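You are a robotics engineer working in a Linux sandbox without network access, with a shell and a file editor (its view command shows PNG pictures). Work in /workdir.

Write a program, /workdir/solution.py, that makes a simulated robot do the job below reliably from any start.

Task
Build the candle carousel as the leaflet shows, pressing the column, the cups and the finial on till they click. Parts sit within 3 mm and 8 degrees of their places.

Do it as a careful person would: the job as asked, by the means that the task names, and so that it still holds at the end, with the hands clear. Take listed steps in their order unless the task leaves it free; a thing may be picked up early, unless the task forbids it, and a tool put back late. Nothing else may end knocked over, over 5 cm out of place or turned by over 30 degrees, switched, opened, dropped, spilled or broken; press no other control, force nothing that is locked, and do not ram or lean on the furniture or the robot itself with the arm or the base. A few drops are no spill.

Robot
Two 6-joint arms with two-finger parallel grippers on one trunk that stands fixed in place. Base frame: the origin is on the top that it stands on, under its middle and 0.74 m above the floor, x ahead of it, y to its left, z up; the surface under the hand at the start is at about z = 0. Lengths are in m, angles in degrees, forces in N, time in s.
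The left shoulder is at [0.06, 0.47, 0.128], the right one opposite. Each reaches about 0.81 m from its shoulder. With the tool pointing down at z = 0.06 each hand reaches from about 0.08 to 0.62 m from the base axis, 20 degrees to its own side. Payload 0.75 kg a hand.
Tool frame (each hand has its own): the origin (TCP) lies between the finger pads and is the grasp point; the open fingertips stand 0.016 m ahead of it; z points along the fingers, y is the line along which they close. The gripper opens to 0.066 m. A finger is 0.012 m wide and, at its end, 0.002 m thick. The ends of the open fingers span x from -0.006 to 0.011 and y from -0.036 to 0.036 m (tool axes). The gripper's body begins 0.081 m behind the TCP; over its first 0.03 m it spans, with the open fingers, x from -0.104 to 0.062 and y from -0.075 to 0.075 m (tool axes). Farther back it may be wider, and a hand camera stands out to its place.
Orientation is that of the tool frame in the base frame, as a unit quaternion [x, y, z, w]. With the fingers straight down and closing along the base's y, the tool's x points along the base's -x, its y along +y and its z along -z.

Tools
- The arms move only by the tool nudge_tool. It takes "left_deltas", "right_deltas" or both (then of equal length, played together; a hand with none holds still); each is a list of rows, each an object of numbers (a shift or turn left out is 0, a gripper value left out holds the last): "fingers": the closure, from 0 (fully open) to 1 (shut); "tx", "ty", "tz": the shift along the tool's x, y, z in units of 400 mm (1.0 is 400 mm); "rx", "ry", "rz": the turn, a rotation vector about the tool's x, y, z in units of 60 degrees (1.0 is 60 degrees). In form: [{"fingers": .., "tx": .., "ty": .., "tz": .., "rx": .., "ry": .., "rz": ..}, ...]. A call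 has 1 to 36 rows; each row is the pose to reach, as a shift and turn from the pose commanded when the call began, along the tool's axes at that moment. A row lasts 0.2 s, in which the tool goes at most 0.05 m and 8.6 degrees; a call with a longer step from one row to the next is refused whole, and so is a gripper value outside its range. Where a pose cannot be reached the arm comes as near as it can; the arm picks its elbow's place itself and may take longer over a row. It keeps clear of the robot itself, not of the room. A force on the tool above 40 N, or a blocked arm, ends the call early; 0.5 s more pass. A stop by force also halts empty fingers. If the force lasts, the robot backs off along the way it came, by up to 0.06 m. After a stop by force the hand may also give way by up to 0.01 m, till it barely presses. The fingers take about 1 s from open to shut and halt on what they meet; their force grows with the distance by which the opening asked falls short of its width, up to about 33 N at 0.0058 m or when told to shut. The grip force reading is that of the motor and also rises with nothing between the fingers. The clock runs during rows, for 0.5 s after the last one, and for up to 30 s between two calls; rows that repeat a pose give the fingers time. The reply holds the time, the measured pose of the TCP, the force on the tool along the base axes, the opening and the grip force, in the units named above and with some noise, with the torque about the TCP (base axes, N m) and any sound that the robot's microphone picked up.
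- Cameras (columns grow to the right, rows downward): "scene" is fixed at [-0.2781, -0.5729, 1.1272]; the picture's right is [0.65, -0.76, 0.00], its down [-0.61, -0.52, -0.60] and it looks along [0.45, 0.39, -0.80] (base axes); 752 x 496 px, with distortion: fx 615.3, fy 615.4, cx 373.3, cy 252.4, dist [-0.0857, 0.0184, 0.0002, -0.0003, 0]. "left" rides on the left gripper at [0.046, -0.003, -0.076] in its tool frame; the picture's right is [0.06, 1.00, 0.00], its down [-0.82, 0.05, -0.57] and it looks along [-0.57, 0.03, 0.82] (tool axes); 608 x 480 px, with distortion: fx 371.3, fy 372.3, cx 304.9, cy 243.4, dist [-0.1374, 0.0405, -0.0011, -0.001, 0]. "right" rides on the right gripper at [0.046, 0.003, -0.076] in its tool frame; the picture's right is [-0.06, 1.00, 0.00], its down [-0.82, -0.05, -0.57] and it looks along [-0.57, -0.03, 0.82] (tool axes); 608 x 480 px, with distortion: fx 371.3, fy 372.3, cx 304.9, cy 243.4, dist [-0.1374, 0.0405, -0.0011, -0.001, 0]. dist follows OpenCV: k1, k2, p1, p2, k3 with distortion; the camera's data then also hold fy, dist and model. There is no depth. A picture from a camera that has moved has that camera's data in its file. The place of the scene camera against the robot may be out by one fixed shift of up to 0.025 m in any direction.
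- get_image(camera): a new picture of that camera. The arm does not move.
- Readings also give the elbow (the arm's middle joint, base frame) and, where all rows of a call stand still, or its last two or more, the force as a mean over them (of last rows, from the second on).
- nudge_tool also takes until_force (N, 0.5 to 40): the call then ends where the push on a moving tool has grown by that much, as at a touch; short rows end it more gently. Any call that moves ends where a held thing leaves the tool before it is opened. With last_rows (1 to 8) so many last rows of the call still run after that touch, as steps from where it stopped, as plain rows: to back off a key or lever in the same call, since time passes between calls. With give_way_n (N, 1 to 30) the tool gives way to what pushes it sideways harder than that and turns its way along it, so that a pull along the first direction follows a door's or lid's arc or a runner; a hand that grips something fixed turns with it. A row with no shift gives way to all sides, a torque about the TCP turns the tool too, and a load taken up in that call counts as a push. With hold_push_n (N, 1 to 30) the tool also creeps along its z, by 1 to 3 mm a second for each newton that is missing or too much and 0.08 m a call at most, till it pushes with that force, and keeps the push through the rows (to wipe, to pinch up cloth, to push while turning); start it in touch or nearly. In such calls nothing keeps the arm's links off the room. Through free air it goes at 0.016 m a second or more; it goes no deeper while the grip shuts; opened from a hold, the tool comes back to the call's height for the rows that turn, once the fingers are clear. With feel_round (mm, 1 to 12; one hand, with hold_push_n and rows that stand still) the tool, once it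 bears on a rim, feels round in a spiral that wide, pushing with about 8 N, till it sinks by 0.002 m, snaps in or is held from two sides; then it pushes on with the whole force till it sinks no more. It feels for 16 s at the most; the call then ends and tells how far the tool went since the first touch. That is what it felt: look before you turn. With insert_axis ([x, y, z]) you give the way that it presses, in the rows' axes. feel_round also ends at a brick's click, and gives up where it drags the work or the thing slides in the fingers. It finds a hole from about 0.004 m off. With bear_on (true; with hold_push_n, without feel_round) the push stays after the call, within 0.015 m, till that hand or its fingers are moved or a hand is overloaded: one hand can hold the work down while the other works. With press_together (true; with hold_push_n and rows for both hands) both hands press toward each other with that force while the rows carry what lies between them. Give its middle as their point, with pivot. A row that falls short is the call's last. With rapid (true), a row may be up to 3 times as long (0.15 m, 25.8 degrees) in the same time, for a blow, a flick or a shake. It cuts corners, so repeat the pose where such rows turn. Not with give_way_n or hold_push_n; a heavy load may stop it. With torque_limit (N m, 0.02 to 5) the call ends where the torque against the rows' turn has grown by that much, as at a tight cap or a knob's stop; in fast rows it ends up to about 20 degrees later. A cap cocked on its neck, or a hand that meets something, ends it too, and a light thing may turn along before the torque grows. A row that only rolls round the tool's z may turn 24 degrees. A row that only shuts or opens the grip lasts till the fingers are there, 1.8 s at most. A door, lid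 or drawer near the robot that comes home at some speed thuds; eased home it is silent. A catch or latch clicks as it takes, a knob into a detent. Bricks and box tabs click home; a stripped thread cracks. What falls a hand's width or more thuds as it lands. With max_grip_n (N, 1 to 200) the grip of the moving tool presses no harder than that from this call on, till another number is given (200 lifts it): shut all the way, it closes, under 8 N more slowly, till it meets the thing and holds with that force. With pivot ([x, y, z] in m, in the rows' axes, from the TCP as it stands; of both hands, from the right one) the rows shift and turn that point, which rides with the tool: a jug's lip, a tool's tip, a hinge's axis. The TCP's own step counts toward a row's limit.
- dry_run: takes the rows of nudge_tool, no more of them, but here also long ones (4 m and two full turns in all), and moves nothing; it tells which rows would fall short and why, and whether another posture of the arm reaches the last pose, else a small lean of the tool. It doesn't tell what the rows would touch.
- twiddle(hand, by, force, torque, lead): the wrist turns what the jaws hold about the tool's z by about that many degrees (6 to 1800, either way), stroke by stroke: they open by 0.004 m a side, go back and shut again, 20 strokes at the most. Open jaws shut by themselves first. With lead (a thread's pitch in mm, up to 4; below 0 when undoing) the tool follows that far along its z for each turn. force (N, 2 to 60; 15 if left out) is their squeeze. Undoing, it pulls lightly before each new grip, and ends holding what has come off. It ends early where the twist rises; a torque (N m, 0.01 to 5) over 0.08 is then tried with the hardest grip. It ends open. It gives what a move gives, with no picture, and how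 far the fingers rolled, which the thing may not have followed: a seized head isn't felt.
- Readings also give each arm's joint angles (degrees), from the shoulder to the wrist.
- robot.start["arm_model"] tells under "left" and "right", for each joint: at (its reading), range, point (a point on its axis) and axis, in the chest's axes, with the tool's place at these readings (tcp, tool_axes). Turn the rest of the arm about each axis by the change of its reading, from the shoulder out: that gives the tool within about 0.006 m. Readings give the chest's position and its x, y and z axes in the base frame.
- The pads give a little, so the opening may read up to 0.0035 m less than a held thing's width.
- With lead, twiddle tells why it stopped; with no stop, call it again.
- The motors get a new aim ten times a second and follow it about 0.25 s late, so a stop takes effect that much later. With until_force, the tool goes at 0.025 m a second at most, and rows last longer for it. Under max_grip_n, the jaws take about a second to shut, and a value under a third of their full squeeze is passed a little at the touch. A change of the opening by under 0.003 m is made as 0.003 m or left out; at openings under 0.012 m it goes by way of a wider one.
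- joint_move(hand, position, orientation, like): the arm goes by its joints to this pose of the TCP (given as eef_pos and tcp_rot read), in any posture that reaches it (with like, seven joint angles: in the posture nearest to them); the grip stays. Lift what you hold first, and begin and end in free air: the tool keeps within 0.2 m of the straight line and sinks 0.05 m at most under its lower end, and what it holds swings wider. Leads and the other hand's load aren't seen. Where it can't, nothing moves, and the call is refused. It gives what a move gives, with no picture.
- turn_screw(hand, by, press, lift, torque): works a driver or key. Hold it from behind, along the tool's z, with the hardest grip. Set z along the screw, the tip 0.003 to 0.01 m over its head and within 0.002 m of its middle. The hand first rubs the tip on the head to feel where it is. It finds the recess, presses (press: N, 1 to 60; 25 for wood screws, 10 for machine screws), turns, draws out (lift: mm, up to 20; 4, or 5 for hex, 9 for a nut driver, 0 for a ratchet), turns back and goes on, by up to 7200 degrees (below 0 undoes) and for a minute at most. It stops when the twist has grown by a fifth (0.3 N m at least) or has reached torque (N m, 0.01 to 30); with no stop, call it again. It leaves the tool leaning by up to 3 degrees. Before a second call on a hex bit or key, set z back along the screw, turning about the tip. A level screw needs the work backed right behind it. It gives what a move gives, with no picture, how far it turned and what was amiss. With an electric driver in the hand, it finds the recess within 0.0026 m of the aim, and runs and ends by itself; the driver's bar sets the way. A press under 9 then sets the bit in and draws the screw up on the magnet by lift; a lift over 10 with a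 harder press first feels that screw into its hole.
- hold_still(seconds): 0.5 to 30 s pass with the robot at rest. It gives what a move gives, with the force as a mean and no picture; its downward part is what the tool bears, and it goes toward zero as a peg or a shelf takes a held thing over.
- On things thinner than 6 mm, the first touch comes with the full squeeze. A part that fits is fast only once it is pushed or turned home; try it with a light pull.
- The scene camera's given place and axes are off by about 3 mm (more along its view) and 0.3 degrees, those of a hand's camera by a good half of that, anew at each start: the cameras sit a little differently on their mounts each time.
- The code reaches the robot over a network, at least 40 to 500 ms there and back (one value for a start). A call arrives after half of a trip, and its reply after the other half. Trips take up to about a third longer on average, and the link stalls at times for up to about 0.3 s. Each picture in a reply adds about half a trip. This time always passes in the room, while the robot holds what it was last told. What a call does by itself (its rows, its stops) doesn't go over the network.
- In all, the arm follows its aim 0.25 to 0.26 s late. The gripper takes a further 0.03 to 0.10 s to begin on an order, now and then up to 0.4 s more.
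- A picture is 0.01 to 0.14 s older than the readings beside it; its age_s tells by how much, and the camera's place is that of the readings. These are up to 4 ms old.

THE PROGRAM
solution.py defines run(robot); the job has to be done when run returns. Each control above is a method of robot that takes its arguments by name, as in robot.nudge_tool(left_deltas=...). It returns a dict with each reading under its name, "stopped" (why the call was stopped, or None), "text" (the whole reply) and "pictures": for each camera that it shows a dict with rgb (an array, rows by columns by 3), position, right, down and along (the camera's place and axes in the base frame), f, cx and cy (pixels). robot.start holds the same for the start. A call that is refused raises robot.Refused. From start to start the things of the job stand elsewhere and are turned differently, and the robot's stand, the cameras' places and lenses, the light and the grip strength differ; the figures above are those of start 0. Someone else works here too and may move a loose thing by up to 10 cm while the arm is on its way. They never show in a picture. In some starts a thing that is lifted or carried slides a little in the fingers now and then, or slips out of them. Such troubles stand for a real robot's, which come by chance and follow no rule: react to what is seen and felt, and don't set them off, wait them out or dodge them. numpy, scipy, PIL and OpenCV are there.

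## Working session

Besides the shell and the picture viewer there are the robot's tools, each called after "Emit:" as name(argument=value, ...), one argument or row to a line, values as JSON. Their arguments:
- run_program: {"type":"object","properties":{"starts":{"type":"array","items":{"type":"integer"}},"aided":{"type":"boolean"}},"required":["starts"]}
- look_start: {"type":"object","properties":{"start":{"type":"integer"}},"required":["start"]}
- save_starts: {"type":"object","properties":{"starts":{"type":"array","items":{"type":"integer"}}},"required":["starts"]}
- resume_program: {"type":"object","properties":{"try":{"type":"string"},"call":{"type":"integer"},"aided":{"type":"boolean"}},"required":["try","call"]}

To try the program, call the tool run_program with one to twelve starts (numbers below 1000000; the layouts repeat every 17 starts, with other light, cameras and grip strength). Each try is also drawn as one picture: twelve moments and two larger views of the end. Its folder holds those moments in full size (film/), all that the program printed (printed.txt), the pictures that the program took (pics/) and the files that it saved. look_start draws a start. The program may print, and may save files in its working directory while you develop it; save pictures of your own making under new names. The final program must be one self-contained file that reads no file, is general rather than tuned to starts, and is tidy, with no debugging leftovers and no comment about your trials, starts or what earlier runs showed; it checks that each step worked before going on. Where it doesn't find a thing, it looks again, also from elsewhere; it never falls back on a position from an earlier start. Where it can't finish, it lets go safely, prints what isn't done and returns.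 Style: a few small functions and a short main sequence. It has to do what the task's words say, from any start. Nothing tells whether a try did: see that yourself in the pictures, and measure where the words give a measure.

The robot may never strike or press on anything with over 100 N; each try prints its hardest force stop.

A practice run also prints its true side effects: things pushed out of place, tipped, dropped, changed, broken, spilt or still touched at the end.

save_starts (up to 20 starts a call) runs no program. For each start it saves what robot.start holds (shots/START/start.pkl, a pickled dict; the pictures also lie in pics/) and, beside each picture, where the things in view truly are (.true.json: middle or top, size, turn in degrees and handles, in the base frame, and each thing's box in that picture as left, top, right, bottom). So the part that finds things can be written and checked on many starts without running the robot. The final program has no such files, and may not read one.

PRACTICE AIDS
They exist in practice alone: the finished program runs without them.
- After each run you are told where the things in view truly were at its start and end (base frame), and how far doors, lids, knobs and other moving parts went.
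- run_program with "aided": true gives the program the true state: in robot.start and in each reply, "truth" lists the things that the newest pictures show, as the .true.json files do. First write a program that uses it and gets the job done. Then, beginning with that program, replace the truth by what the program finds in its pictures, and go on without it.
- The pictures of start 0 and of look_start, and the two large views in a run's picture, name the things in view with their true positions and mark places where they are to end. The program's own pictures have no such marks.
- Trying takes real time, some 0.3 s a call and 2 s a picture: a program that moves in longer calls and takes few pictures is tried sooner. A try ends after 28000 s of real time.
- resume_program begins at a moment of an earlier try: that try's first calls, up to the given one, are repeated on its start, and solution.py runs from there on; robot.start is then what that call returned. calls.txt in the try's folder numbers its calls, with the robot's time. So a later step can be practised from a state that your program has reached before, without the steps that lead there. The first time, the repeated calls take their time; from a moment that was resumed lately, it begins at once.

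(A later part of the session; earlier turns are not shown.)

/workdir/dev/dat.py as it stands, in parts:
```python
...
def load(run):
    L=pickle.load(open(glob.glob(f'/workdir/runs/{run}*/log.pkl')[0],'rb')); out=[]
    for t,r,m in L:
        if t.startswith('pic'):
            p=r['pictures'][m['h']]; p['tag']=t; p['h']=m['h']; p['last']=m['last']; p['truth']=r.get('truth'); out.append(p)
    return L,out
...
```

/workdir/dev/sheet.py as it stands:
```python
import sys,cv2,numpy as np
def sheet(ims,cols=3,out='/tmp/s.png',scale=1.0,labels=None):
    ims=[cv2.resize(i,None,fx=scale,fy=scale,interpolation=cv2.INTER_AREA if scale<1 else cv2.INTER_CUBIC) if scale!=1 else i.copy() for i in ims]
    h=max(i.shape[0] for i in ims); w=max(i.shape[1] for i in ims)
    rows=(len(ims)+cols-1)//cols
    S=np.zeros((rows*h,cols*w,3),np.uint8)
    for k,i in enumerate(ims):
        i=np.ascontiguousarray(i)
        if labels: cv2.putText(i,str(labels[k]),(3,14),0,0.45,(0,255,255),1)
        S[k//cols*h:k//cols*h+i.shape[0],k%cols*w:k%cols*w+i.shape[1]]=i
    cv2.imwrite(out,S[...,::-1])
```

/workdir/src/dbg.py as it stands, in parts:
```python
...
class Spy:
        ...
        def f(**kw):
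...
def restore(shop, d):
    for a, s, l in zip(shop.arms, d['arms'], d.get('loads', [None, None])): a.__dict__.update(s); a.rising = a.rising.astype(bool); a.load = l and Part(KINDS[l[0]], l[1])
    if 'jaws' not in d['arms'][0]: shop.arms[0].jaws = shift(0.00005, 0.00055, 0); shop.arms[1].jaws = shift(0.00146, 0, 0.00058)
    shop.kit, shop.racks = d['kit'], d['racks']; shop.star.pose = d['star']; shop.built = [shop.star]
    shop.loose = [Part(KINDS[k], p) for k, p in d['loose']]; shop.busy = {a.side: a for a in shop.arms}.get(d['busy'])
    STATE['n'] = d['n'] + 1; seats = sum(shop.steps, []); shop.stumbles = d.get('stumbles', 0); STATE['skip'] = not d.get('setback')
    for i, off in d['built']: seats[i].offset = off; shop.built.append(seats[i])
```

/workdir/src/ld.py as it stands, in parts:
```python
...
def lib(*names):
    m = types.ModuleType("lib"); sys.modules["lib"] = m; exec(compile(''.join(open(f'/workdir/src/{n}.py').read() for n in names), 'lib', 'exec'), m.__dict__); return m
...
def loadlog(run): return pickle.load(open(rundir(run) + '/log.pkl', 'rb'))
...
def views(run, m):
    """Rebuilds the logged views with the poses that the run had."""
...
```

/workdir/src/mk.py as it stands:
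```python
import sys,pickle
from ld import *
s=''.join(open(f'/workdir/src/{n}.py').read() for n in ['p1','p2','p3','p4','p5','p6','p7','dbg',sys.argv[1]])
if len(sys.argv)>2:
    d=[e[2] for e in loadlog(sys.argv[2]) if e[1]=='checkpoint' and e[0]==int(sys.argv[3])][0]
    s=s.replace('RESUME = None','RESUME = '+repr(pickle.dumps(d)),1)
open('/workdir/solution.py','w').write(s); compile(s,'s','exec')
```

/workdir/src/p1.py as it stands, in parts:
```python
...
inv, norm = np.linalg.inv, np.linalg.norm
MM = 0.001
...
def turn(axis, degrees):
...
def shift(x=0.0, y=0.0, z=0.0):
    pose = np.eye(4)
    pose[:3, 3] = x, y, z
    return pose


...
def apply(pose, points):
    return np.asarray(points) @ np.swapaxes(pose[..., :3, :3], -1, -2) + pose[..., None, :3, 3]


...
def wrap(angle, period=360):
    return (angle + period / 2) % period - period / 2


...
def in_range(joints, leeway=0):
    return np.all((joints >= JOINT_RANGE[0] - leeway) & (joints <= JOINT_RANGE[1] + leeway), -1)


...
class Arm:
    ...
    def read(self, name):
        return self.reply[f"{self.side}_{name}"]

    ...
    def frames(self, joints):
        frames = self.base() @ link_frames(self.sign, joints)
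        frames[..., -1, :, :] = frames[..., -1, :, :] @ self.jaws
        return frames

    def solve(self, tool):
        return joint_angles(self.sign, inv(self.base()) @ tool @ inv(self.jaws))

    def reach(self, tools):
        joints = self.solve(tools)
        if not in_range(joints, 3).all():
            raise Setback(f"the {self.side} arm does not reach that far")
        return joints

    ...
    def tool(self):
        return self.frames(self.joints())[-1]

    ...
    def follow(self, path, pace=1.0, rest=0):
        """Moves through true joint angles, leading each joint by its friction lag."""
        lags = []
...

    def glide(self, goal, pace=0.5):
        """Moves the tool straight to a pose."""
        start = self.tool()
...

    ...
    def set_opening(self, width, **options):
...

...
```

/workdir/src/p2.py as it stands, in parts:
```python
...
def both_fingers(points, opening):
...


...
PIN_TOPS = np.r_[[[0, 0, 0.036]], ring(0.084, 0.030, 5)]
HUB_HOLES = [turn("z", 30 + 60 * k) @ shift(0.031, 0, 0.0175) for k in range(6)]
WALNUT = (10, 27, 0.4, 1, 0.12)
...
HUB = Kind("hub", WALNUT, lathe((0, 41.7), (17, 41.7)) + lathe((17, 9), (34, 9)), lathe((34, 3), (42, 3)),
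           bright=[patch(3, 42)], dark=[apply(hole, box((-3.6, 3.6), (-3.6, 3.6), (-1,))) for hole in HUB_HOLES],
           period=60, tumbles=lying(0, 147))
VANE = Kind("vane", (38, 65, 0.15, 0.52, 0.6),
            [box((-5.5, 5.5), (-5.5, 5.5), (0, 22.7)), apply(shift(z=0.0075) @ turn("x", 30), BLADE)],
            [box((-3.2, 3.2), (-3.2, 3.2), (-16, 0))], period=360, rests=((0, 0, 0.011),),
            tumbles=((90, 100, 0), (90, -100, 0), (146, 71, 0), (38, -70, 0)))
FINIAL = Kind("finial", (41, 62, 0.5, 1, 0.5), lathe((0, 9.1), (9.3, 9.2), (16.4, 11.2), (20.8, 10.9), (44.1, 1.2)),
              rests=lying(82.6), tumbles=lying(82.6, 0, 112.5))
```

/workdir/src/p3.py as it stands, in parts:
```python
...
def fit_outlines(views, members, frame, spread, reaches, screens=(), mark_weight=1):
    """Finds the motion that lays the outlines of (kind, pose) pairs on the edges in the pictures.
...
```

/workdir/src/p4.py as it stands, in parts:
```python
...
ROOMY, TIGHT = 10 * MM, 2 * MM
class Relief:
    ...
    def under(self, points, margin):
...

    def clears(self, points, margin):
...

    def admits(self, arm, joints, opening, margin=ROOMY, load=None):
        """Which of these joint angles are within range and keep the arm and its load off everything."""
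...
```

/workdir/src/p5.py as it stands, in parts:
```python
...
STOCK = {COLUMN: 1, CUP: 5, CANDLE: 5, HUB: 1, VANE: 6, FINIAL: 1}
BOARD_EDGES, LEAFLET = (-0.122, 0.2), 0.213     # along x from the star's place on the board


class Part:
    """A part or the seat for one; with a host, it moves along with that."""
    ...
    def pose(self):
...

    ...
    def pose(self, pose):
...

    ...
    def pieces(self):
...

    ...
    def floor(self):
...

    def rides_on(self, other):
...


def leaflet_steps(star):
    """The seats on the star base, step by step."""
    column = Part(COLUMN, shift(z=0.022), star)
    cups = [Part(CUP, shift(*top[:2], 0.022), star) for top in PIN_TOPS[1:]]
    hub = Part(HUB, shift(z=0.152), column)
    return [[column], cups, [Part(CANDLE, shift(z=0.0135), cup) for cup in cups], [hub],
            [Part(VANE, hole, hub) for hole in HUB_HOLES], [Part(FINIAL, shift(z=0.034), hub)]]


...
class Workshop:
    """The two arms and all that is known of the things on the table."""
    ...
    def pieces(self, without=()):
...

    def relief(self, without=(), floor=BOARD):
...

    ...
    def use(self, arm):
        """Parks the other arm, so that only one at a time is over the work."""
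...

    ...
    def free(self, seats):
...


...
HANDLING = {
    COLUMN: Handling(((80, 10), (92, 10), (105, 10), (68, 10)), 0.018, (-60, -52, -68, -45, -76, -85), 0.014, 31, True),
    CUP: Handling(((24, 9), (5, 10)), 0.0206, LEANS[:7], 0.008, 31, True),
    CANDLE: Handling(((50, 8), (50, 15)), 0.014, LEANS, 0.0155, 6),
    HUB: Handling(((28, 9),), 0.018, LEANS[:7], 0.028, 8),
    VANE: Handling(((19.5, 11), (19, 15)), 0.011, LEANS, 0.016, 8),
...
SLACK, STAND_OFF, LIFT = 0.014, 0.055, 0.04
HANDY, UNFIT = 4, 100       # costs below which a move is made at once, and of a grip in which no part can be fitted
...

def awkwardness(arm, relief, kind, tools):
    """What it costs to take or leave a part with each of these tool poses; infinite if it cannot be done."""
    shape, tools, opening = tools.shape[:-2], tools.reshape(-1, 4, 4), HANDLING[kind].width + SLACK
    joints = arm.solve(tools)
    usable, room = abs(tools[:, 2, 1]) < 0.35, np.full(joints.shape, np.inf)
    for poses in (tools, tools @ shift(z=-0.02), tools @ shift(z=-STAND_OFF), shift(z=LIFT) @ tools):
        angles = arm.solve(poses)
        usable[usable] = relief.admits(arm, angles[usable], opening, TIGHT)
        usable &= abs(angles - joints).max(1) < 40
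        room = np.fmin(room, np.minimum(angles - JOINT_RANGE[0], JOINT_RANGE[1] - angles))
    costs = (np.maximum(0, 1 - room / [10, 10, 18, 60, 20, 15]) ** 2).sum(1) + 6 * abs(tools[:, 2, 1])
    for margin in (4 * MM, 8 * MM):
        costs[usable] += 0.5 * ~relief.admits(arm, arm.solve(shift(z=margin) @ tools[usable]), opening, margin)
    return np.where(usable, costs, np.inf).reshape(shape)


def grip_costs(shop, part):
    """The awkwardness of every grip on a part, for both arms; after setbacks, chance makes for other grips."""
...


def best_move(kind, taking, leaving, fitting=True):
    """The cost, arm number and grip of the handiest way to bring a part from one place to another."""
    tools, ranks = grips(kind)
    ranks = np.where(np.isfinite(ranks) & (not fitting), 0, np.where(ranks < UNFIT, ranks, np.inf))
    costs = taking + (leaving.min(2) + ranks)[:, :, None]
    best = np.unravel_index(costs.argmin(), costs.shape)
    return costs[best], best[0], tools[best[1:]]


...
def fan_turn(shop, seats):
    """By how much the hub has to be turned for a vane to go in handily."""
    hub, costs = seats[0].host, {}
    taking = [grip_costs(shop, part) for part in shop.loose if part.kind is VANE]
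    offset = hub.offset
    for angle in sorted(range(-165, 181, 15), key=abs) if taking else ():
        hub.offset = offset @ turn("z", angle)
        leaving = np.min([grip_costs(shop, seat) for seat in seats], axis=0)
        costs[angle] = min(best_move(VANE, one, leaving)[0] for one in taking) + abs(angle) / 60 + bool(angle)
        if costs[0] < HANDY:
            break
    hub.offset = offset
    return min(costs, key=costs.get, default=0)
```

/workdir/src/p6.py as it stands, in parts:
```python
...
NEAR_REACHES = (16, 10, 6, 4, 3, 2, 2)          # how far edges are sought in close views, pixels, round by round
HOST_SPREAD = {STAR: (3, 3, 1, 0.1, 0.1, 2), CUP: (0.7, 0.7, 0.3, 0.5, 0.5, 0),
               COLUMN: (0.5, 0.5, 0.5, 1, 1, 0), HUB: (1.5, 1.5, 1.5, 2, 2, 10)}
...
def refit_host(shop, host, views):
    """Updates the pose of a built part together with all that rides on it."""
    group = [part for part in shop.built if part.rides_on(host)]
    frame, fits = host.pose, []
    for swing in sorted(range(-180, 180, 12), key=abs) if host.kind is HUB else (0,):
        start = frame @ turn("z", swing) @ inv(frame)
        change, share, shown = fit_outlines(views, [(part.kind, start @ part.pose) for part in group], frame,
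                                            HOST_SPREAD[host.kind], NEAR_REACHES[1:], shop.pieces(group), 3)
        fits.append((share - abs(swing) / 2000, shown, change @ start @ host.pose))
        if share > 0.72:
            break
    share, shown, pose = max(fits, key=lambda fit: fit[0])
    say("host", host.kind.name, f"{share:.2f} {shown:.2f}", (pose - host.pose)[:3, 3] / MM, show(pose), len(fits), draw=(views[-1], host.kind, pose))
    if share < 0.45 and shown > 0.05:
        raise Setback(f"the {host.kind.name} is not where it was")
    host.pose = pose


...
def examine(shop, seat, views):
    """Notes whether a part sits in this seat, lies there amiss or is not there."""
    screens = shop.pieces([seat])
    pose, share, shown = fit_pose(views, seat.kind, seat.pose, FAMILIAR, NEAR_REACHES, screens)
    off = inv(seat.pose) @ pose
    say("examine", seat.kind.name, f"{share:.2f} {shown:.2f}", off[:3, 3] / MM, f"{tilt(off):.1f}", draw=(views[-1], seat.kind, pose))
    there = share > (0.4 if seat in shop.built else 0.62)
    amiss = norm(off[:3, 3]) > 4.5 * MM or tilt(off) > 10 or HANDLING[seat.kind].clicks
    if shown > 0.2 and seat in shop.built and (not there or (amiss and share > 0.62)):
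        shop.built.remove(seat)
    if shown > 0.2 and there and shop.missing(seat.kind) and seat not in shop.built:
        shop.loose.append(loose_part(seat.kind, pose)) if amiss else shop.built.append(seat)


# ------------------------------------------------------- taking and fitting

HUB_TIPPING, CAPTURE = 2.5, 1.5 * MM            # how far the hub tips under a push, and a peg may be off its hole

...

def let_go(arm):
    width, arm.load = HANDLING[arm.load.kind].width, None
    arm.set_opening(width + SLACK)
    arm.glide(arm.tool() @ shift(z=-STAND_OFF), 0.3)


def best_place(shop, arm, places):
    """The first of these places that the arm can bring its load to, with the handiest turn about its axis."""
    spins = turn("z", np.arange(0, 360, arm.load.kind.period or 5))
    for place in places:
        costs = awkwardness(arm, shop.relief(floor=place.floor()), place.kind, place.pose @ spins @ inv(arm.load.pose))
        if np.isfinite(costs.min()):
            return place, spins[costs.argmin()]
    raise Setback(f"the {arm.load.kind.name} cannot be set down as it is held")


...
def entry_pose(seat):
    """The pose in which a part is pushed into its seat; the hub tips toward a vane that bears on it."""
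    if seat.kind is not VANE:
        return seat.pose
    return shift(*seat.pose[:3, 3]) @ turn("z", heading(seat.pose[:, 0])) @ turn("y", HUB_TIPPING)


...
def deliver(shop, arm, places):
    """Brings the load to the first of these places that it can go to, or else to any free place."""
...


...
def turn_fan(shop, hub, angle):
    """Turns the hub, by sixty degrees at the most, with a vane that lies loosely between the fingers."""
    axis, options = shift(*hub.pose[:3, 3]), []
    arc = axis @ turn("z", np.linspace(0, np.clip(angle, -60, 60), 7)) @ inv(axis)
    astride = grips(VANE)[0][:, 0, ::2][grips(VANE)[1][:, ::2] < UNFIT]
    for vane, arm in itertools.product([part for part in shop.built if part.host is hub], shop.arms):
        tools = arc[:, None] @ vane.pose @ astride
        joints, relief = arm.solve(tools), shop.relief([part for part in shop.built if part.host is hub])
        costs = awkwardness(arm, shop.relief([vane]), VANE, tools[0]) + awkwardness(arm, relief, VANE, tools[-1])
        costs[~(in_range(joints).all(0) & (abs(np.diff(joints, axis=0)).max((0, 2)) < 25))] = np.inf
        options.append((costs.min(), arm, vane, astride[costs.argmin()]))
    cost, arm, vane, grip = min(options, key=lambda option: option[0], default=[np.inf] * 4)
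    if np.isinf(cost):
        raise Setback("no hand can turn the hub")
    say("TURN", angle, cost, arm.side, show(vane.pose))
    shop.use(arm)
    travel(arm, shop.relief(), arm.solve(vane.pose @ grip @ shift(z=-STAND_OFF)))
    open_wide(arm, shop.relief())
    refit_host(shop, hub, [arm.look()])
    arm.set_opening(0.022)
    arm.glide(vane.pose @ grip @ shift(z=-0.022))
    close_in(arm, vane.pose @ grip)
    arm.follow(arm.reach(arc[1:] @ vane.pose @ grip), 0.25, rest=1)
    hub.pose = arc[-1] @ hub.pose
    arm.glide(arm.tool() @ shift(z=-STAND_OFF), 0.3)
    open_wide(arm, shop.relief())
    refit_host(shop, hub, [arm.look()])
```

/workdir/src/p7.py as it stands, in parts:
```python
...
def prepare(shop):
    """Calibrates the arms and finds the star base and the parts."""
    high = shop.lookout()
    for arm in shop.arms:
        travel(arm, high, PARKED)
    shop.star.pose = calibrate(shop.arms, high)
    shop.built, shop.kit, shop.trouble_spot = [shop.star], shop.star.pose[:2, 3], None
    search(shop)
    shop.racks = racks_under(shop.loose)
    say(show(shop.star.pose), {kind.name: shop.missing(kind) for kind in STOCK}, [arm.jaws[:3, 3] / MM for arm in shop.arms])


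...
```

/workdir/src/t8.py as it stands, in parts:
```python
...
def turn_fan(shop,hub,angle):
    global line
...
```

```bash
cd /workdir/runs/018_start0; grep -v "  down" say.txt | cut -c1-230 | head -70
```

```text
[820 0s] TURN -30 0.4846679974602607 left [303.1 -23.  203.4] t2.6@85 y146.6
[825 1202s] host hub 0.50 0.59 [ 1.4 -0.4 -1.2] [330.3 -41.3 185.4] t2.6@46 y-65.5 30
[834 1221s] SETBACK the left arm does not reach that far
[834 1221s] checkpoint
[844 1246s] host star base 0.44 0.54 [0.3 0.3 0.5] [328.9 -39.4  13. ] t0.3@146 y0.0 1
[844 1246s] SETBACK the star base is not to be seen
[844 1246s] checkpoint
[855 1275s] host star base 0.52 0.60 [ 0.   0.3 -0. ] [328.6 -39.3  12.4] t0.3@111 y-0.1 1
[855 1275s] examine candle 0.95 0.36 [-0.1 -0.  -0.2] 0.1
[855 1275s] examine candle 0.90 0.26 [ 0.2  0.6 -0.1] 0.8
[855 1275s] examine candle 0.92 0.72 [-0.3  0.5 -0.3] 0.6
[855 1275s] examine candle 0.94 0.50 [0.2 0.7 0.2] 0.3
[855 1275s] examine candle 0.98 0.43 [-0.   0.1 -0.3] 0.7
[855 1275s] host hub 0.50 0.65 [-1.4  1.4  0.3] [328.3 -39.4 185.7] t2.8@38 y-30.4 30
[855 1275s] examine vane 0.96 0.68 [0.2 0.1 1.7] 2.5
[855 1275s] examine vane 0.97 0.59 [0.3 0.3 2.2] 3.3
[855 1275s] examine vane 0.90 0.88 [ 0.7 -0.2  1.3] 2.7
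[855 1275s] examine vane 0.98 0.54 [ 0.7 -0.4  1.5] 3.0
[855 1275s] examine vane 0.18 0.77 [ 0.5 -3.2 -2.5] 3.9
[855 1275s] examine vane 0.92 0.83 [ 0.5 -0.2  1.6] 2.4
[855 1275s] checkpoint
[855 1275s] TURN 135 0.860452192644722 right [298.  -38.6 204.4] t2.8@38 y179.6
[859 1288s] host hub 0.58 0.57 [ 0.8 -1.2  0.2] [329.1 -40.6 185.9] t3.0@53 y-30.5 30
[870 1310s] host hub 0.55 0.58 [ 0.  -0.4 -0.5] [329.8 -39.7 185.4] t2.8@78 y17.1 30
[870 1310s] checkpoint
[870 1310s] TURN 75 0.3003031401436498 right [308.9 -61.5 204.2] t2.8@78 y-132.9
[873 1316s] host hub 0.49 0.57 [ 0.1 -0.   0.3] [329.9 -39.7 185.7] t2.1@92 y17.1 30
[884 1338s] host hub 0.57 0.60 [-0.7  0.6  0.3] [329.2 -39.  186. ] t2.4@114 y65.2 30
[884 1338s] checkpoint
[884 1338s] TURN 30 0.1589265700874556 right [331.7 -69.2 204.7] t2.4@114 y-84.8
[889 1350s] host hub 0.51 0.65 [-0.1 -1.9  1.3] [329.  -40.9 187.3] t2.5@127 y65.0 30
[900 1369s] host hub 0.51 0.66 [-0.4 -0.3  0.4] [329.6 -41.  187.8] t2.6@126 y84.1 30
[900 1369s] checkpoint
[900 1369s] MOVE vane left from [403.6 199.3  38.6] t3.3@-38 y0.1 to [360.  -43.5 206.2] t2.6@126 y-5.8 True lean 30
[906 1382s] refit vane 0.93 0.90 [-0.6  1.6  1.9] [403.  200.9  40.5] t2.3@9 y-0.1
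[909 1385s] refit vane 0.95 0.90 [ 0.2 -0.2 -0.3] [403.2 200.7  40.1] t2.4@5 y-0.2
[920 1397s] grasp err [ 0.4 -0.5 -0. ] [-3.0, 1.7, 3.8] [ 24.8  14.4 107.9  38.3  52.3 -87.5]
[923 1400s] hold vane 0.91 0.76 1 open 0.0109 [-2.1  0.4 -0.9] [-0.5 -0.2  0.7]
[923 1400s] SETBACK the vane cannot be set down as it is held
[923 1400s] checkpoint
[933 1422s] host star base 0.60 0.55 [ 0.6 -0.  -0.9] [329.2 -39.4  11.5] t0.8@131 y-0.6 1
[933 1422s] examine candle 0.60 0.12 [-0.2 -0.2 -0.2] 0.7
[933 1422s] examine candle 0.93 0.29 [-0.3  0.7  0.1] 0.9
[933 1422s] examine candle 0.92 0.49 [-1.1 -0.3  0.8] 1.4
[933 1422s] examine candle 0.94 0.74 [0.5 0.1 1.5] 0.8
[933 1422s] examine candle 0.96 0.28 [ 0.6 -0.2  0.1] 0.7
[933 1422s] host hub 0.62 0.69 [-0.3  0.3  0.5] [328.6 -39.8 187.3] t3.1@152 y83.5 30
[933 1422s] examine vane 0.96 0.74 [ 0.2 -0.1  1.2] 2.4
[933 1422s] examine vane 0.94 0.80 [-0.1 -0.3  1.8] 2.0
[933 1422s] examine vane 0.97 0.91 [-0.1  0.   1.4] 2.0
[933 1422s] examine vane 0.94 0.68 [-0. -0.  2.] 4.0
[933 1422s] examine vane 0.20 0.68 [ 2.7 -2.6 -1.3] 1.4
[933 1422s] examine vane 0.86 0.72 [-0.1  0.1  1.4] 3.3
[933 1422s] checkpoint
[937 1434s] hold vane 0.86 0.77 1 open 0.0109 [-0.   0.2  0.2] [-0.3  0.1  0.3]
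[937 1434s] SETBACK the vane cannot be set down as it is held
[937 1434s] checkpoint
[946 1451s] host star base 0.76 0.57 [ 0.3 -0.6 -0.3] [329.5 -40.   11.2] t0.9@113 y-0.5 1
[946 1451s] examine candle 0.88 0.64 [ 0.3  0.2 -0.2] 0.6
[946 1451s] examine candle 0.89 0.51 [-1.9  0.9 -0. ] 1.5
[946 1451s] examine candle 0.90 0.60 [-0.2 -0.7 -0.2] 0.6
[946 1451s] examine candle 0.87 0.69 [ 0.9 -0.1 -0.5] 0.3
[946 1451s] examine candle 0.95 0.73 [ 0.2 -0.4 -0. ] 0.9
[946 1451s] host hub 0.80 0.69 [-0.1 -0.1 -0.8] [329.4 -39.8 186.2] t3.0@132 y83.5 1
[946 1451s] examine vane 0.97 0.87 [ 0.8 -0.1  1.2] 1.9
[946 1451s] examine vane 0.88 0.80 [ 0.7 -1.  -1. ] 1.8
[946 1451s] examine vane 0.99 0.99 [ 0.5 -0.2 -0.2] 1.5
[946 1451s] examine vane 0.95 0.54 [0.3 0.4 1.9] 3.0
[946 1451s] examine vane 0.12 0.77 [ 1.   1.6 -0. ] 1.3
[946 1451s] examine vane 0.90 0.63 [ 0.3 -0.1 -1.1] 0.2
```

View /workdir/runs/018_start0/film.png

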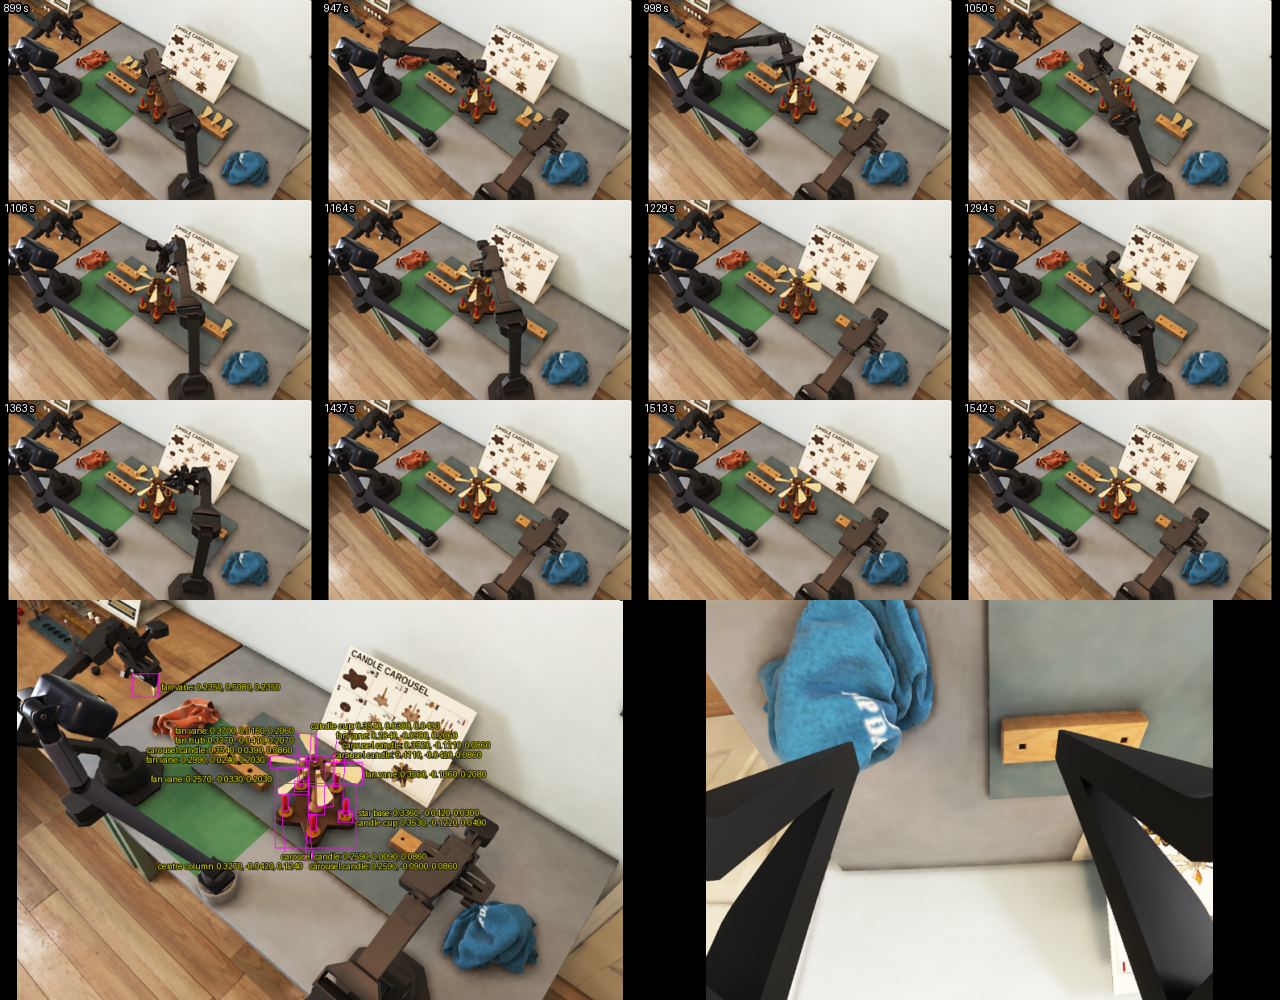

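```bash
cd /workdir/src; cat t8.py | head -60; python - <<'E'
from ld import *
L=loadlog('018_start0')
for e in L:
    if e[1]=='sent' and 825<=e[0]<=836: print(e[0],e[2]['by'],e[2]['q'])
E
```

```text
from ld import *
import time,os
os.chdir('/tmp')
m=lib('p1','p2','p3','p4','p5','p6','p7','dbg'); m.say=lambda *a,**k:None; m.checkpoint=lambda s:None; m.inspect=lambda s:None
F={**pickle.load(open('/tmp/found0.pkl','rb')),**pickle.load(open('/tmp/found1.pkl','rb'))}
class R: start=pickle.load(open('/workdir/shots/0/start.pkl','rb'))
def move(shop,part,place,a,g):
    global line,t
    c=m.best_move(part.kind,m.grip_costs(shop,part),m.grip_costs(shop,place),bool(place.host))[0]
    shop.loose.remove(part); line+=f" {part.kind.name[:3]}{'LR'[a]}{np.degrees(np.arctan2(-g[2,0],-g[2,2])):.0f}({c:.1f})"
    if place in sum(shop.steps,[]): shop.built.append(place)
    else: shop.loose.append(m.Part(part.kind,place.pose)); line+=f'*{(place.middle()[:2]*1000).round()}t{m.tilt(place.pose):.0f}'
    if time.time()-t>4: line+=f'<{time.time()-t:.0f}s>'
    t=time.time()
def turn_fan(shop,hub,angle):
    global line
    hub.offset=hub.offset@m.turn('z',np.clip(angle,-60,60)); line+=f' TURN{angle}'
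m.move=move; m.turn_fan=turn_fan
for r in [RUNS[int(a)] for a in sys.argv[1:]]:
    shop=m.Workshop(R); s=F[r,'star base'][0]; shop.star.pose=m.shift(*s[:2,3],.012); shop.built=[shop.star]; shop.kit=s[:2,3]
    shop.loose=[m.loose_part(k,p) for k in m.STOCK for p in F[r,k.name]]; shop.racks=m.racks_under(shop.loose); line=r; t=time.time()
    if shop.missing(m.COLUMN): shop.built+=shop.steps[0]
    try: m.build(shop)
    except m.Setback as e: line+=' !'+str(e)
    print(line)
828 follow [ 50.67  20.78  62.    23.95  75.62 -45.62]
829 correct [ 50.71  20.87  62.17  24.77  74.95 -46.29]
830 follow [ 51.51  22.16  63.52  24.04  73.14 -46.19]
831 correct [ 51.52  22.19  63.89  24.94  72.47 -47.05]
832 correct [ 51.53  22.23  63.8   24.89  72.16 -46.93]
834 follow [ 48.07  45.3   23.19  32.34 103.05 -66.96]
836 follow [  0.84 -45.26 120.64  -0.22  89.74   0.99]
```

```bash
cd /workdir/src; OMP_NUM_THREADS=1 python dr.py 018_start0 825f 859f 870f 884f 900f 923f && echo ok
```

```text
ok
```

View /tmp/a.png

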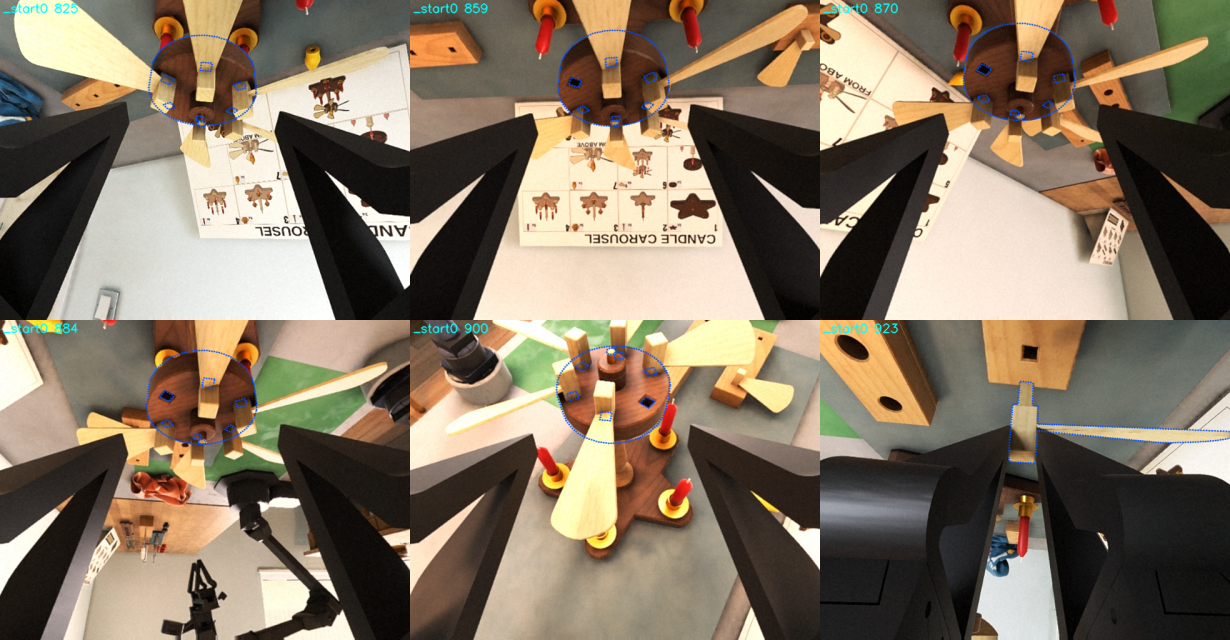

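```bash
cd /workdir/src; cat >> ld.py <<'E'
def state(m,run,n,start=0):
    class R: pass
    R.start=pickle.load(open('/workdir/shots/0/start.pkl','rb'))
    shop=m.Workshop(R); d=[e[2] for e in loadlog(run) if e[1]=='checkpoint' and e[0]==n][0]; m.restore(shop,d); return shop
def full():
    import os; os.chdir('/tmp')
    m=lib('p1','p2','p3','p4','p5','p6','p7','dbg'); m.say=lambda *a,**k:None; return m
E
cat > t24.py <<'E'
from ld import *
m=full()
shop=state(m,'018_start0',900); seat=shop.free(shop.steps[4])[0]; part=[p for p in shop.loose if p.kind is m.VANE][0]
c,a,g=m.best_move(m.VANE,m.grip_costs(shop,part),m.grip_costs(shop,seat)); arm=shop.arms[a]
print(c,a,arm.solve(seat.pose@g),arm.solve(seat.pose@g@m.shift(z=-.055)),arm.solve(m.shift(z=.04)@seat.pose@g))
shop=state(m,'018_start0',923); arm=shop.arms[0]; seat=shop.free(shop.steps[4])[0]
t=seat.pose@m.inv(arm.load.pose); R=shop.relief()
print(t[2,1]);
for p in (t,t@m.shift(z=-.02),t@m.shift(z=-.055),m.shift(z=.04)@t):
    j=arm.solve(p); f=arm.frames(j)
    tips=m.apply(f[-1],np.concatenate(m.both_fingers(m.FINGER_SKIN,.025)))
    print(j,m.in_range(j),(tips[:,2]-R.under(tips,.002)).min(),R.clears(m.apply(f[-1],m.HAND_SKIN),.005),R.clears(m.apply(f[2],m.FOREARM_SKIN),.01))
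print(m.inv(arm.load.pose).round(4),g.round(4))
E
OMP_NUM_THREADS=1 python t24.py
```

```text
2.7957854721443702 0 [ 53.   32.1  46.6  20.5  76.3 -43.8] [ 50.8  28.8  43.   21.   83.6 -43.4] [ 53.   36.8  30.3  19.9  87.2 -39.7]
0.016824638524110352
[ 52.6  31.3  48.6  21.8  75.  -44.3] True -0.00013755672181636758 True True
[ 51.7  29.8  47.9  21.9  77.4 -44.2] True 0.010589851360927965 True True
[ 50.2  27.8  45.5  22.3  82.1 -43.9] True 0.034511999004961325 True True
[ 52.6  35.2  33.9  21.1  85.1 -40.2] True 0.03986244327818378 True True
[[-0.   1.  -0.  -0. ]
 [ 0.9  0.  -0.5  0. ]
 [-0.5 -0.  -0.9  0. ]
 [ 0.   0.   0.   1. ]] [[ 0.   1.  -0.   0. ]
 [ 0.9 -0.  -0.5  0. ]
 [-0.5  0.  -0.9  0. ]
 [ 0.   0.   0.   1. ]]
```

```bash
cd /workdir/src; cat > t25.py <<'E'
from ld import *
m=full(); V=views('018_start0',m)
for ck,ns in [(855,[859]),(870,[870,873]),(884,[884,889]),(900,[900])]:
  for n in ns:
    out=[]
    for droop,dz in [(0,0),(2,0),(3,0),(4,0),(3,-.5),(3,.5),(3,1)]:
        shop=state(m,'018_start0',ck); hub=shop.steps[3][0]
        for s,h in zip(shop.steps[4],m.HUB_HOLES): s.offset=h@m.shift(z=dz/1000)@m.turn('y',droop)
        g=[p for p in shop.built if p.rides_on(hub)]
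        ch,sh,_=m.fit_outlines([V.n(n)],[(p.kind,p.pose) for p in g],hub.pose,m.HOST_SPREAD[m.HUB],m.NEAR_REACHES[1:],shop.pieces(g),3)
        out.append(f"{sh:.2f}/{(ch@hub.pose)[2,3]*1000:.1f}")
    print(n,out)
E
OMP_NUM_THREADS=1 python t25.py
```

```text
859 ['0.58/185.9', '0.69/187.4', '0.75/187.8', '0.67/187.7', '0.78/188.4', '0.77/187.4', '0.80/187.1']
870 ['0.56/185.4', '0.69/187.1', '0.71/188.2', '0.60/186.8', '0.73/188.8', '0.67/187.4', '0.71/186.9']
873 ['0.49/185.7', '0.67/187.0', '0.71/188.3', '0.65/187.8', '0.72/188.9', '0.71/187.6', '0.74/187.2']
884 ['0.57/186.0', '0.69/188.2', '0.68/189.1', '0.62/187.8', '0.65/189.7', '0.70/188.3', '0.70/187.7']
889 ['0.51/187.3', '0.63/188.1', '0.61/188.5', '0.58/187.5', '0.61/189.1', '0.64/187.5', '0.67/187.2']
900 ['0.52/187.8', '0.64/188.4', '0.63/188.9', '0.55/187.9', '0.64/189.4', '0.61/188.2', '0.62/187.5']
```

```bash
cd /workdir/src; cat > ed.py <<'E'
def ed(f,*pairs):
    s=open(f'/workdir/src/{f}.py').read()
    for old,new in zip(pairs[::2],pairs[1::2]):
        assert s.count(old)==1,(f,s.count(old),old)
        s=s.replace(old,new)
    open(f'/workdir/src/{f}.py','w').write(s)
E
python - <<'E'
from ed import ed
ed('p2','shift(0.031, 0, 0.0175)','shift(0.031, 0, 0.018)','(-3.6, 3.6), (-1,))','(-3.6, 3.6), (-1.5,))')
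ed('p5','''LEAFLET = (-0.122, 0.2), 0.213     # along x from the star's place on the board
''','''LEAFLET = (-0.122, 0.2), 0.213     # along x from the star's place on the board
DROOP = 2.6                                     # how far a vane hangs in its hole, and the hub tips under a push
''',
'[Part(VANE, hole, hub) for hole in HUB_HOLES], [Part(FINIAL','[Part(VANE, hole @ turn("y", DROOP), hub) for hole in HUB_HOLES], [Part(FINIAL',
'''def awkwardness(arm, relief, kind, tools):
    """What it costs to take or leave a part with each of these tool poses; infinite if it cannot be done."""
    shape, tools, opening = tools.shape[:-2], tools.reshape(-1, 4, 4), HANDLING[kind].width + SLACK''',
'''def awkwardness(arm, relief, kind, tools, slack=SLACK, margin=TIGHT):
    """What it costs to take or leave a part with each of these tool poses; infinite if it cannot be done."""
    shape, tools, opening = tools.shape[:-2], tools.reshape(-1, 4, 4), HANDLING[kind].width + slack''',
'relief.admits(arm, angles[usable], opening, TIGHT)','relief.admits(arm, angles[usable], opening, margin)',
'''    costs = (np.maximum(0, 1 - room / [10, 10, 18, 60, 20, 15]) ** 2).sum(1) + 6 * abs(tools[:, 2, 1])
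    for margin in (4 * MM, 8 * MM):
        costs[usable] += 0.5 * ~relief.admits(arm, arm.solve(shift(z=margin) @ tools[usable]), opening, margin)''',
'''    costs = np.maximum(0, 1 - room / [10, 10, 20, 60, 20, 15]) ** 2 @ [1, 1, 2.5, 1, 1, 1] + 6 * abs(tools[:, 2, 1])
    for more, cost in [(4 * MM, 0.8), (8 * MM, 0.4)]:
        costs[usable] += cost * ~relief.admits(arm, arm.solve(shift(z=more) @ tools[usable]), opening, more)''',
'''    hub, costs = seats[0].host, {}
    taking = [grip_costs(shop, part) for part in shop.loose if part.kind is VANE]
    offset = hub.offset
    for angle in sorted(range(-165, 181, 15), key=abs) if taking else ():
        hub.offset = offset @ turn("z", angle)
        leaving = np.min([grip_costs(shop, seat) for seat in seats], axis=0)
        costs[angle] = min(best_move(VANE, one, leaving)[0] for one in taking) + abs(angle) / 60 + bool(angle)
        if costs[0] < HANDY:
            break
    hub.offset = offset
    return min(costs, key=costs.get, default=0)''',
'''    hub, offset, costs = seats[0].host, seats[0].host.offset, {}
    holding = [arm for arm in shop.arms if arm.load]
    taking = [grip_costs(shop, part) for part in shop.loose if part.kind is VANE and not holding]
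    for angle in sorted(range(-180, 180, 15), key=abs):
        hub.offset = offset @ turn("z", angle)
        leaving = np.min([grip_costs(shop, seat) for seat in seats], axis=0) if taking else None
        costs[angle] = min([best_move(VANE, one, leaving)[0] for one in taking] + [UNFIT] + [
            placing_costs(shop, arm, seat)[0].min() for arm in holding for seat in seats])
        if costs[0] < HANDY:
            break
    hub.offset = offset
    risks = {angle: min(max(costs.get(wrap(angle + step), 0) for step in (-15, 15)), 10) for angle in costs}
    return min(costs, key=lambda angle: costs[angle] + abs(angle) / 90 + bool(angle) * 0.3 * risks[angle])''',
'''def best_move(kind, taking''','''def placing_costs(shop, arm, place):
    """The awkwardness of leaving the load at a place as it is held, for its turns that look the same; and those."""
    spins = turn("z", np.arange(0, 360, place.kind.period or 5))
    relief, tools = shop.relief(floor=place.floor()), place.pose @ spins @ inv(arm.load.pose)
    return np.minimum(awkwardness(arm, relief, place.kind, tools),
                      awkwardness(arm, relief, place.kind, tools, SLACK / 3, 0) + 1), spins


def best_move(kind, taking''')
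ed('p6','''    group = [part for part in shop.built if part.rides_on(host)]
    frame, fits''','''    fan = shop.steps[3][0]
    group = [part for part in shop.built if part.rides_on(host) and part.rides_on(fan) == (host is fan)]
    frame, fits''',
'if share > 0.72:','if share > 0.62:',
'''HUB_TIPPING, CAPTURE = 2.5, 1.5 * MM            # how far the hub tips under a push, and a peg may be off its hole''',
'''CAPTURE = 1.5 * MM      # how far a peg may be off its hole''',
'turn("y", HUB_TIPPING)','turn("y", DROOP)',
'''def let_go(arm):
    width, arm.load = HANDLING[arm.load.kind].width, None
    arm.set_opening(width + SLACK)
    arm.glide(arm.tool() @ shift(z=-STAND_OFF), 0.3)
''','''def withdraw(arm):
    """Draws the hand back along its fingers, as far as the arm lets it."""
    tools = np.array([arm.tool() @ shift(z=-share * STAND_OFF) for share in np.linspace(1, 0.3, 8)])
    arm.glide(tools[in_range(arm.solve(tools), 2).argmax()], 0.3)


def let_go(arm, relief):
    opening, arm.load = HANDLING[arm.load.kind].width + SLACK, None
    arm.set_opening(opening if relief.admits(arm, arm.joints(), opening, 0)[0] else opening - SLACK / 2)
    withdraw(arm)
''',
'''    spins = turn("z", np.arange(0, 360, arm.load.kind.period or 5))
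    for place in places:
        costs = awkwardness(arm, shop.relief(floor=place.floor()), place.kind, place.pose @ spins @ inv(arm.load.pose))
''','''    for place in places:
        costs, spins = placing_costs(shop, arm, place)
''',
'''    shop.built.append(seat)
    let_go(arm)
''','''    shop.built.append(seat)
    let_go(arm, shop.relief([seat]))
''',
'''    let_go(arm)
    shop.loose.append(place)''','''    let_go(arm, shop.relief(floor=0))
    shop.loose.append(place)''',
'''    """Turns the hub, by sixty degrees at the most, with a vane that lies loosely between the fingers."""
    axis, options = shift(*hub.pose[:3, 3]), []
    arc = axis @ turn("z", np.linspace(0, np.clip(angle, -60, 60), 7)) @ inv(axis)''',
'''    """Turns the hub, by sixty degrees at the most, with a vane that lies loosely between the fingers."""
    axis, options, play = shift(*hub.pose[:3, 3]), [], np.sign(angle) * 9
    arc = axis @ turn("z", np.linspace(0, np.clip(angle, -60, 60) + play, 8)) @ inv(axis)''',
'''    for vane, arm in itertools.product([part for part in shop.built if part.host is hub], shop.arms):
        tools = arc[:, None] @ vane.pose @ astride
        joints, relief = arm.solve(tools), shop.relief([part for part in shop.built if part.host is hub])''',
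'''    vanes = [part for part in shop.built if part.host is hub]
    for vane, arm in itertools.product(vanes, [arm for arm in shop.arms if not arm.load]):
        tools = arc[:, None] @ vane.pose @ astride
        joints, relief = arm.solve(tools), shop.relief(vanes)''',
'''    arm.follow(arm.reach(arc[1:] @ vane.pose @ grip), 0.25, rest=1)
    hub.pose = arc[-1] @ hub.pose
    arm.glide(arm.tool() @ shift(z=-STAND_OFF), 0.3)
''','''    arc = arc[:2 + np.cumprod(in_range(arm.solve(arc[2:] @ vane.pose @ grip @ shift(z=-STAND_OFF)))).sum()]
    arm.follow(arm.reach(arc[1:] @ vane.pose @ grip), 0.25, rest=1)
    hub.pose = arc[-1] @ hub.pose @ turn("z", -play)
    withdraw(arm)
''')
ed('p7','''            let_go(arm)
''','''            let_go(arm, shop.relief(shop.built[-1:]))
''',
'''    for arm in shop.arms:
        if arm.load:
            shop.use(arm)
            return deliver(shop, arm, [seat for seat in seats if seat.kind is arm.load.kind and shop.stumbles % 3])
    if seats[0].kind is VANE and (angle := fan_turn(shop, seats)):
        return turn_fan(shop, seats[0].host, angle)
''','''    if seats[0].kind is VANE and len(seats) < STOCK[VANE] and (angle := fan_turn(shop, seats)):
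        return turn_fan(shop, seats[0].host, angle)
    for arm in shop.arms:
        if arm.load:
            shop.use(arm)
            return deliver(shop, arm, [seat for seat in seats if seat.kind is arm.load.kind and shop.stumbles % 3])
''')
E
sed -i 's/holding = \[arm for arm in shop.arms if arm.load\]/holding = [arm for arm in shop.arms if arm.load and arm.load.kind is VANE]/' p5.py
python mk.py x3 018_start0 900
```

```text
(no output)
```

```bash
cd /workdir/src; python - <<'E'
from ed import ed
ed('dbg',"for i, off in d['built']: seats[i].offset = off; shop.built.append(seats[i])","for i, off in d['built']: seats[i].offset = seats[i].offset if seats[i].kind is VANE else off; shop.built.append(seats[i])")
E
python mk.py x3 018_start0 900
```

```text
(no output)
```

Emit:
resume_program(
  try="018_start0",
  call=900,
)

```text
start 0: the program ran to its end; ended at 1628 s after 136 calls; force stops 0; side effects: none; picture: runs/019_start0/film.png
truly, at the start (base frame, m): star base middle [0.337, -0.042, 0.03], turned -90.0 degrees; carousel candle middle [0.303, 0.321, 0.059], turned -90.0 degrees; carousel candle middle [0.303, 0.277, 0.059], turned -90.0 degrees; carousel candle middle [0.303, 0.233, 0.059], turned -90.0 degrees; carousel candle middle [0.303, 0.189, 0.059], turned -90.0 degrees; carousel candle middle [0.303, 0.145, 0.059], turned -90.0 degrees; fan hub middle [0.468, -0.177, 0.033], turned -90.0 degrees; fan vane middle [0.443, 0.32, 0.041], turned 0.0 degrees; fan vane middle [0.443, 0.258, 0.041], turned 0.0 degrees; fan vane middle [0.443, 0.196, 0.041], turned 0.0 degrees; fan vane middle [0.443, -0.28, 0.041], turned 0.0 degrees; fan vane middle [0.443, -0.342, 0.041], turned 0.0 degrees; fan vane middle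 [0.443, -0.404, 0.041], turned 0.0 degrees; centre column middle [0.394, 0.115, 0.027], turned -168.0 degrees; candle cup middle [0.166, -0.192, 0.015], turned 157.0 degrees; candle cup middle [0.371, -0.212, 0.027], turned 55.0 degrees
truly, at the end (base frame, m): star base middle [0.336, -0.042, 0.03], turned -90.0 degrees; carousel candle middle [0.354, 0.039, 0.086], turned -24.0 degrees; carousel candle middle [0.259, 0.009, 0.086], turned 18.0 degrees; carousel candle middle [0.259, -0.09, 0.086], turned -30.0 degrees; carousel candle middle [0.411, -0.042, 0.086], turned 156.0 degrees; carousel candle middle [0.352, -0.121, 0.086], turned -50.0 degrees; fan hub middle [0.327, -0.041, 0.207], turned -87.0 degrees; fan vane middle [0.391, -0.074, 0.205], turned -28.0 degrees; fan vane middle [0.33, -0.112, 0.208], turned -87.0 degrees; fan vane middle [0.387, -0.003, 0.202], turned 33.0 degrees; fan vane middle [0.267, -0.079, 0.209], turned -147.0 degrees; fan vane middle [0.264, -0.009, 0.207], turned 153.0 degrees; fan vane middle [0.324, 0.03, 0.203], turned 93.0 degrees; centre column middle [0.327, -0.042, 0.124], turned 40.0 degrees; candle cup middle [0.354, 0.038, 0.049], turned -126.0 degrees; candle cup middle [0.353, -0.122, 0.049], turned 37.0 degrees
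Setback: no hand can bring a finial to its seat
Setback: no hand can bring a finial to its seat
Setback: no hand can bring a finial to its seat
Setback: no hand can bring a finial to its seat
Setback: no hand can bring a finial to its seat
Setback: no hand can bring a finial to its seat
Setback: no hand can bring a finial to its seat
Setback: no hand can bring a finial to its seat
Not fitted: finial
```

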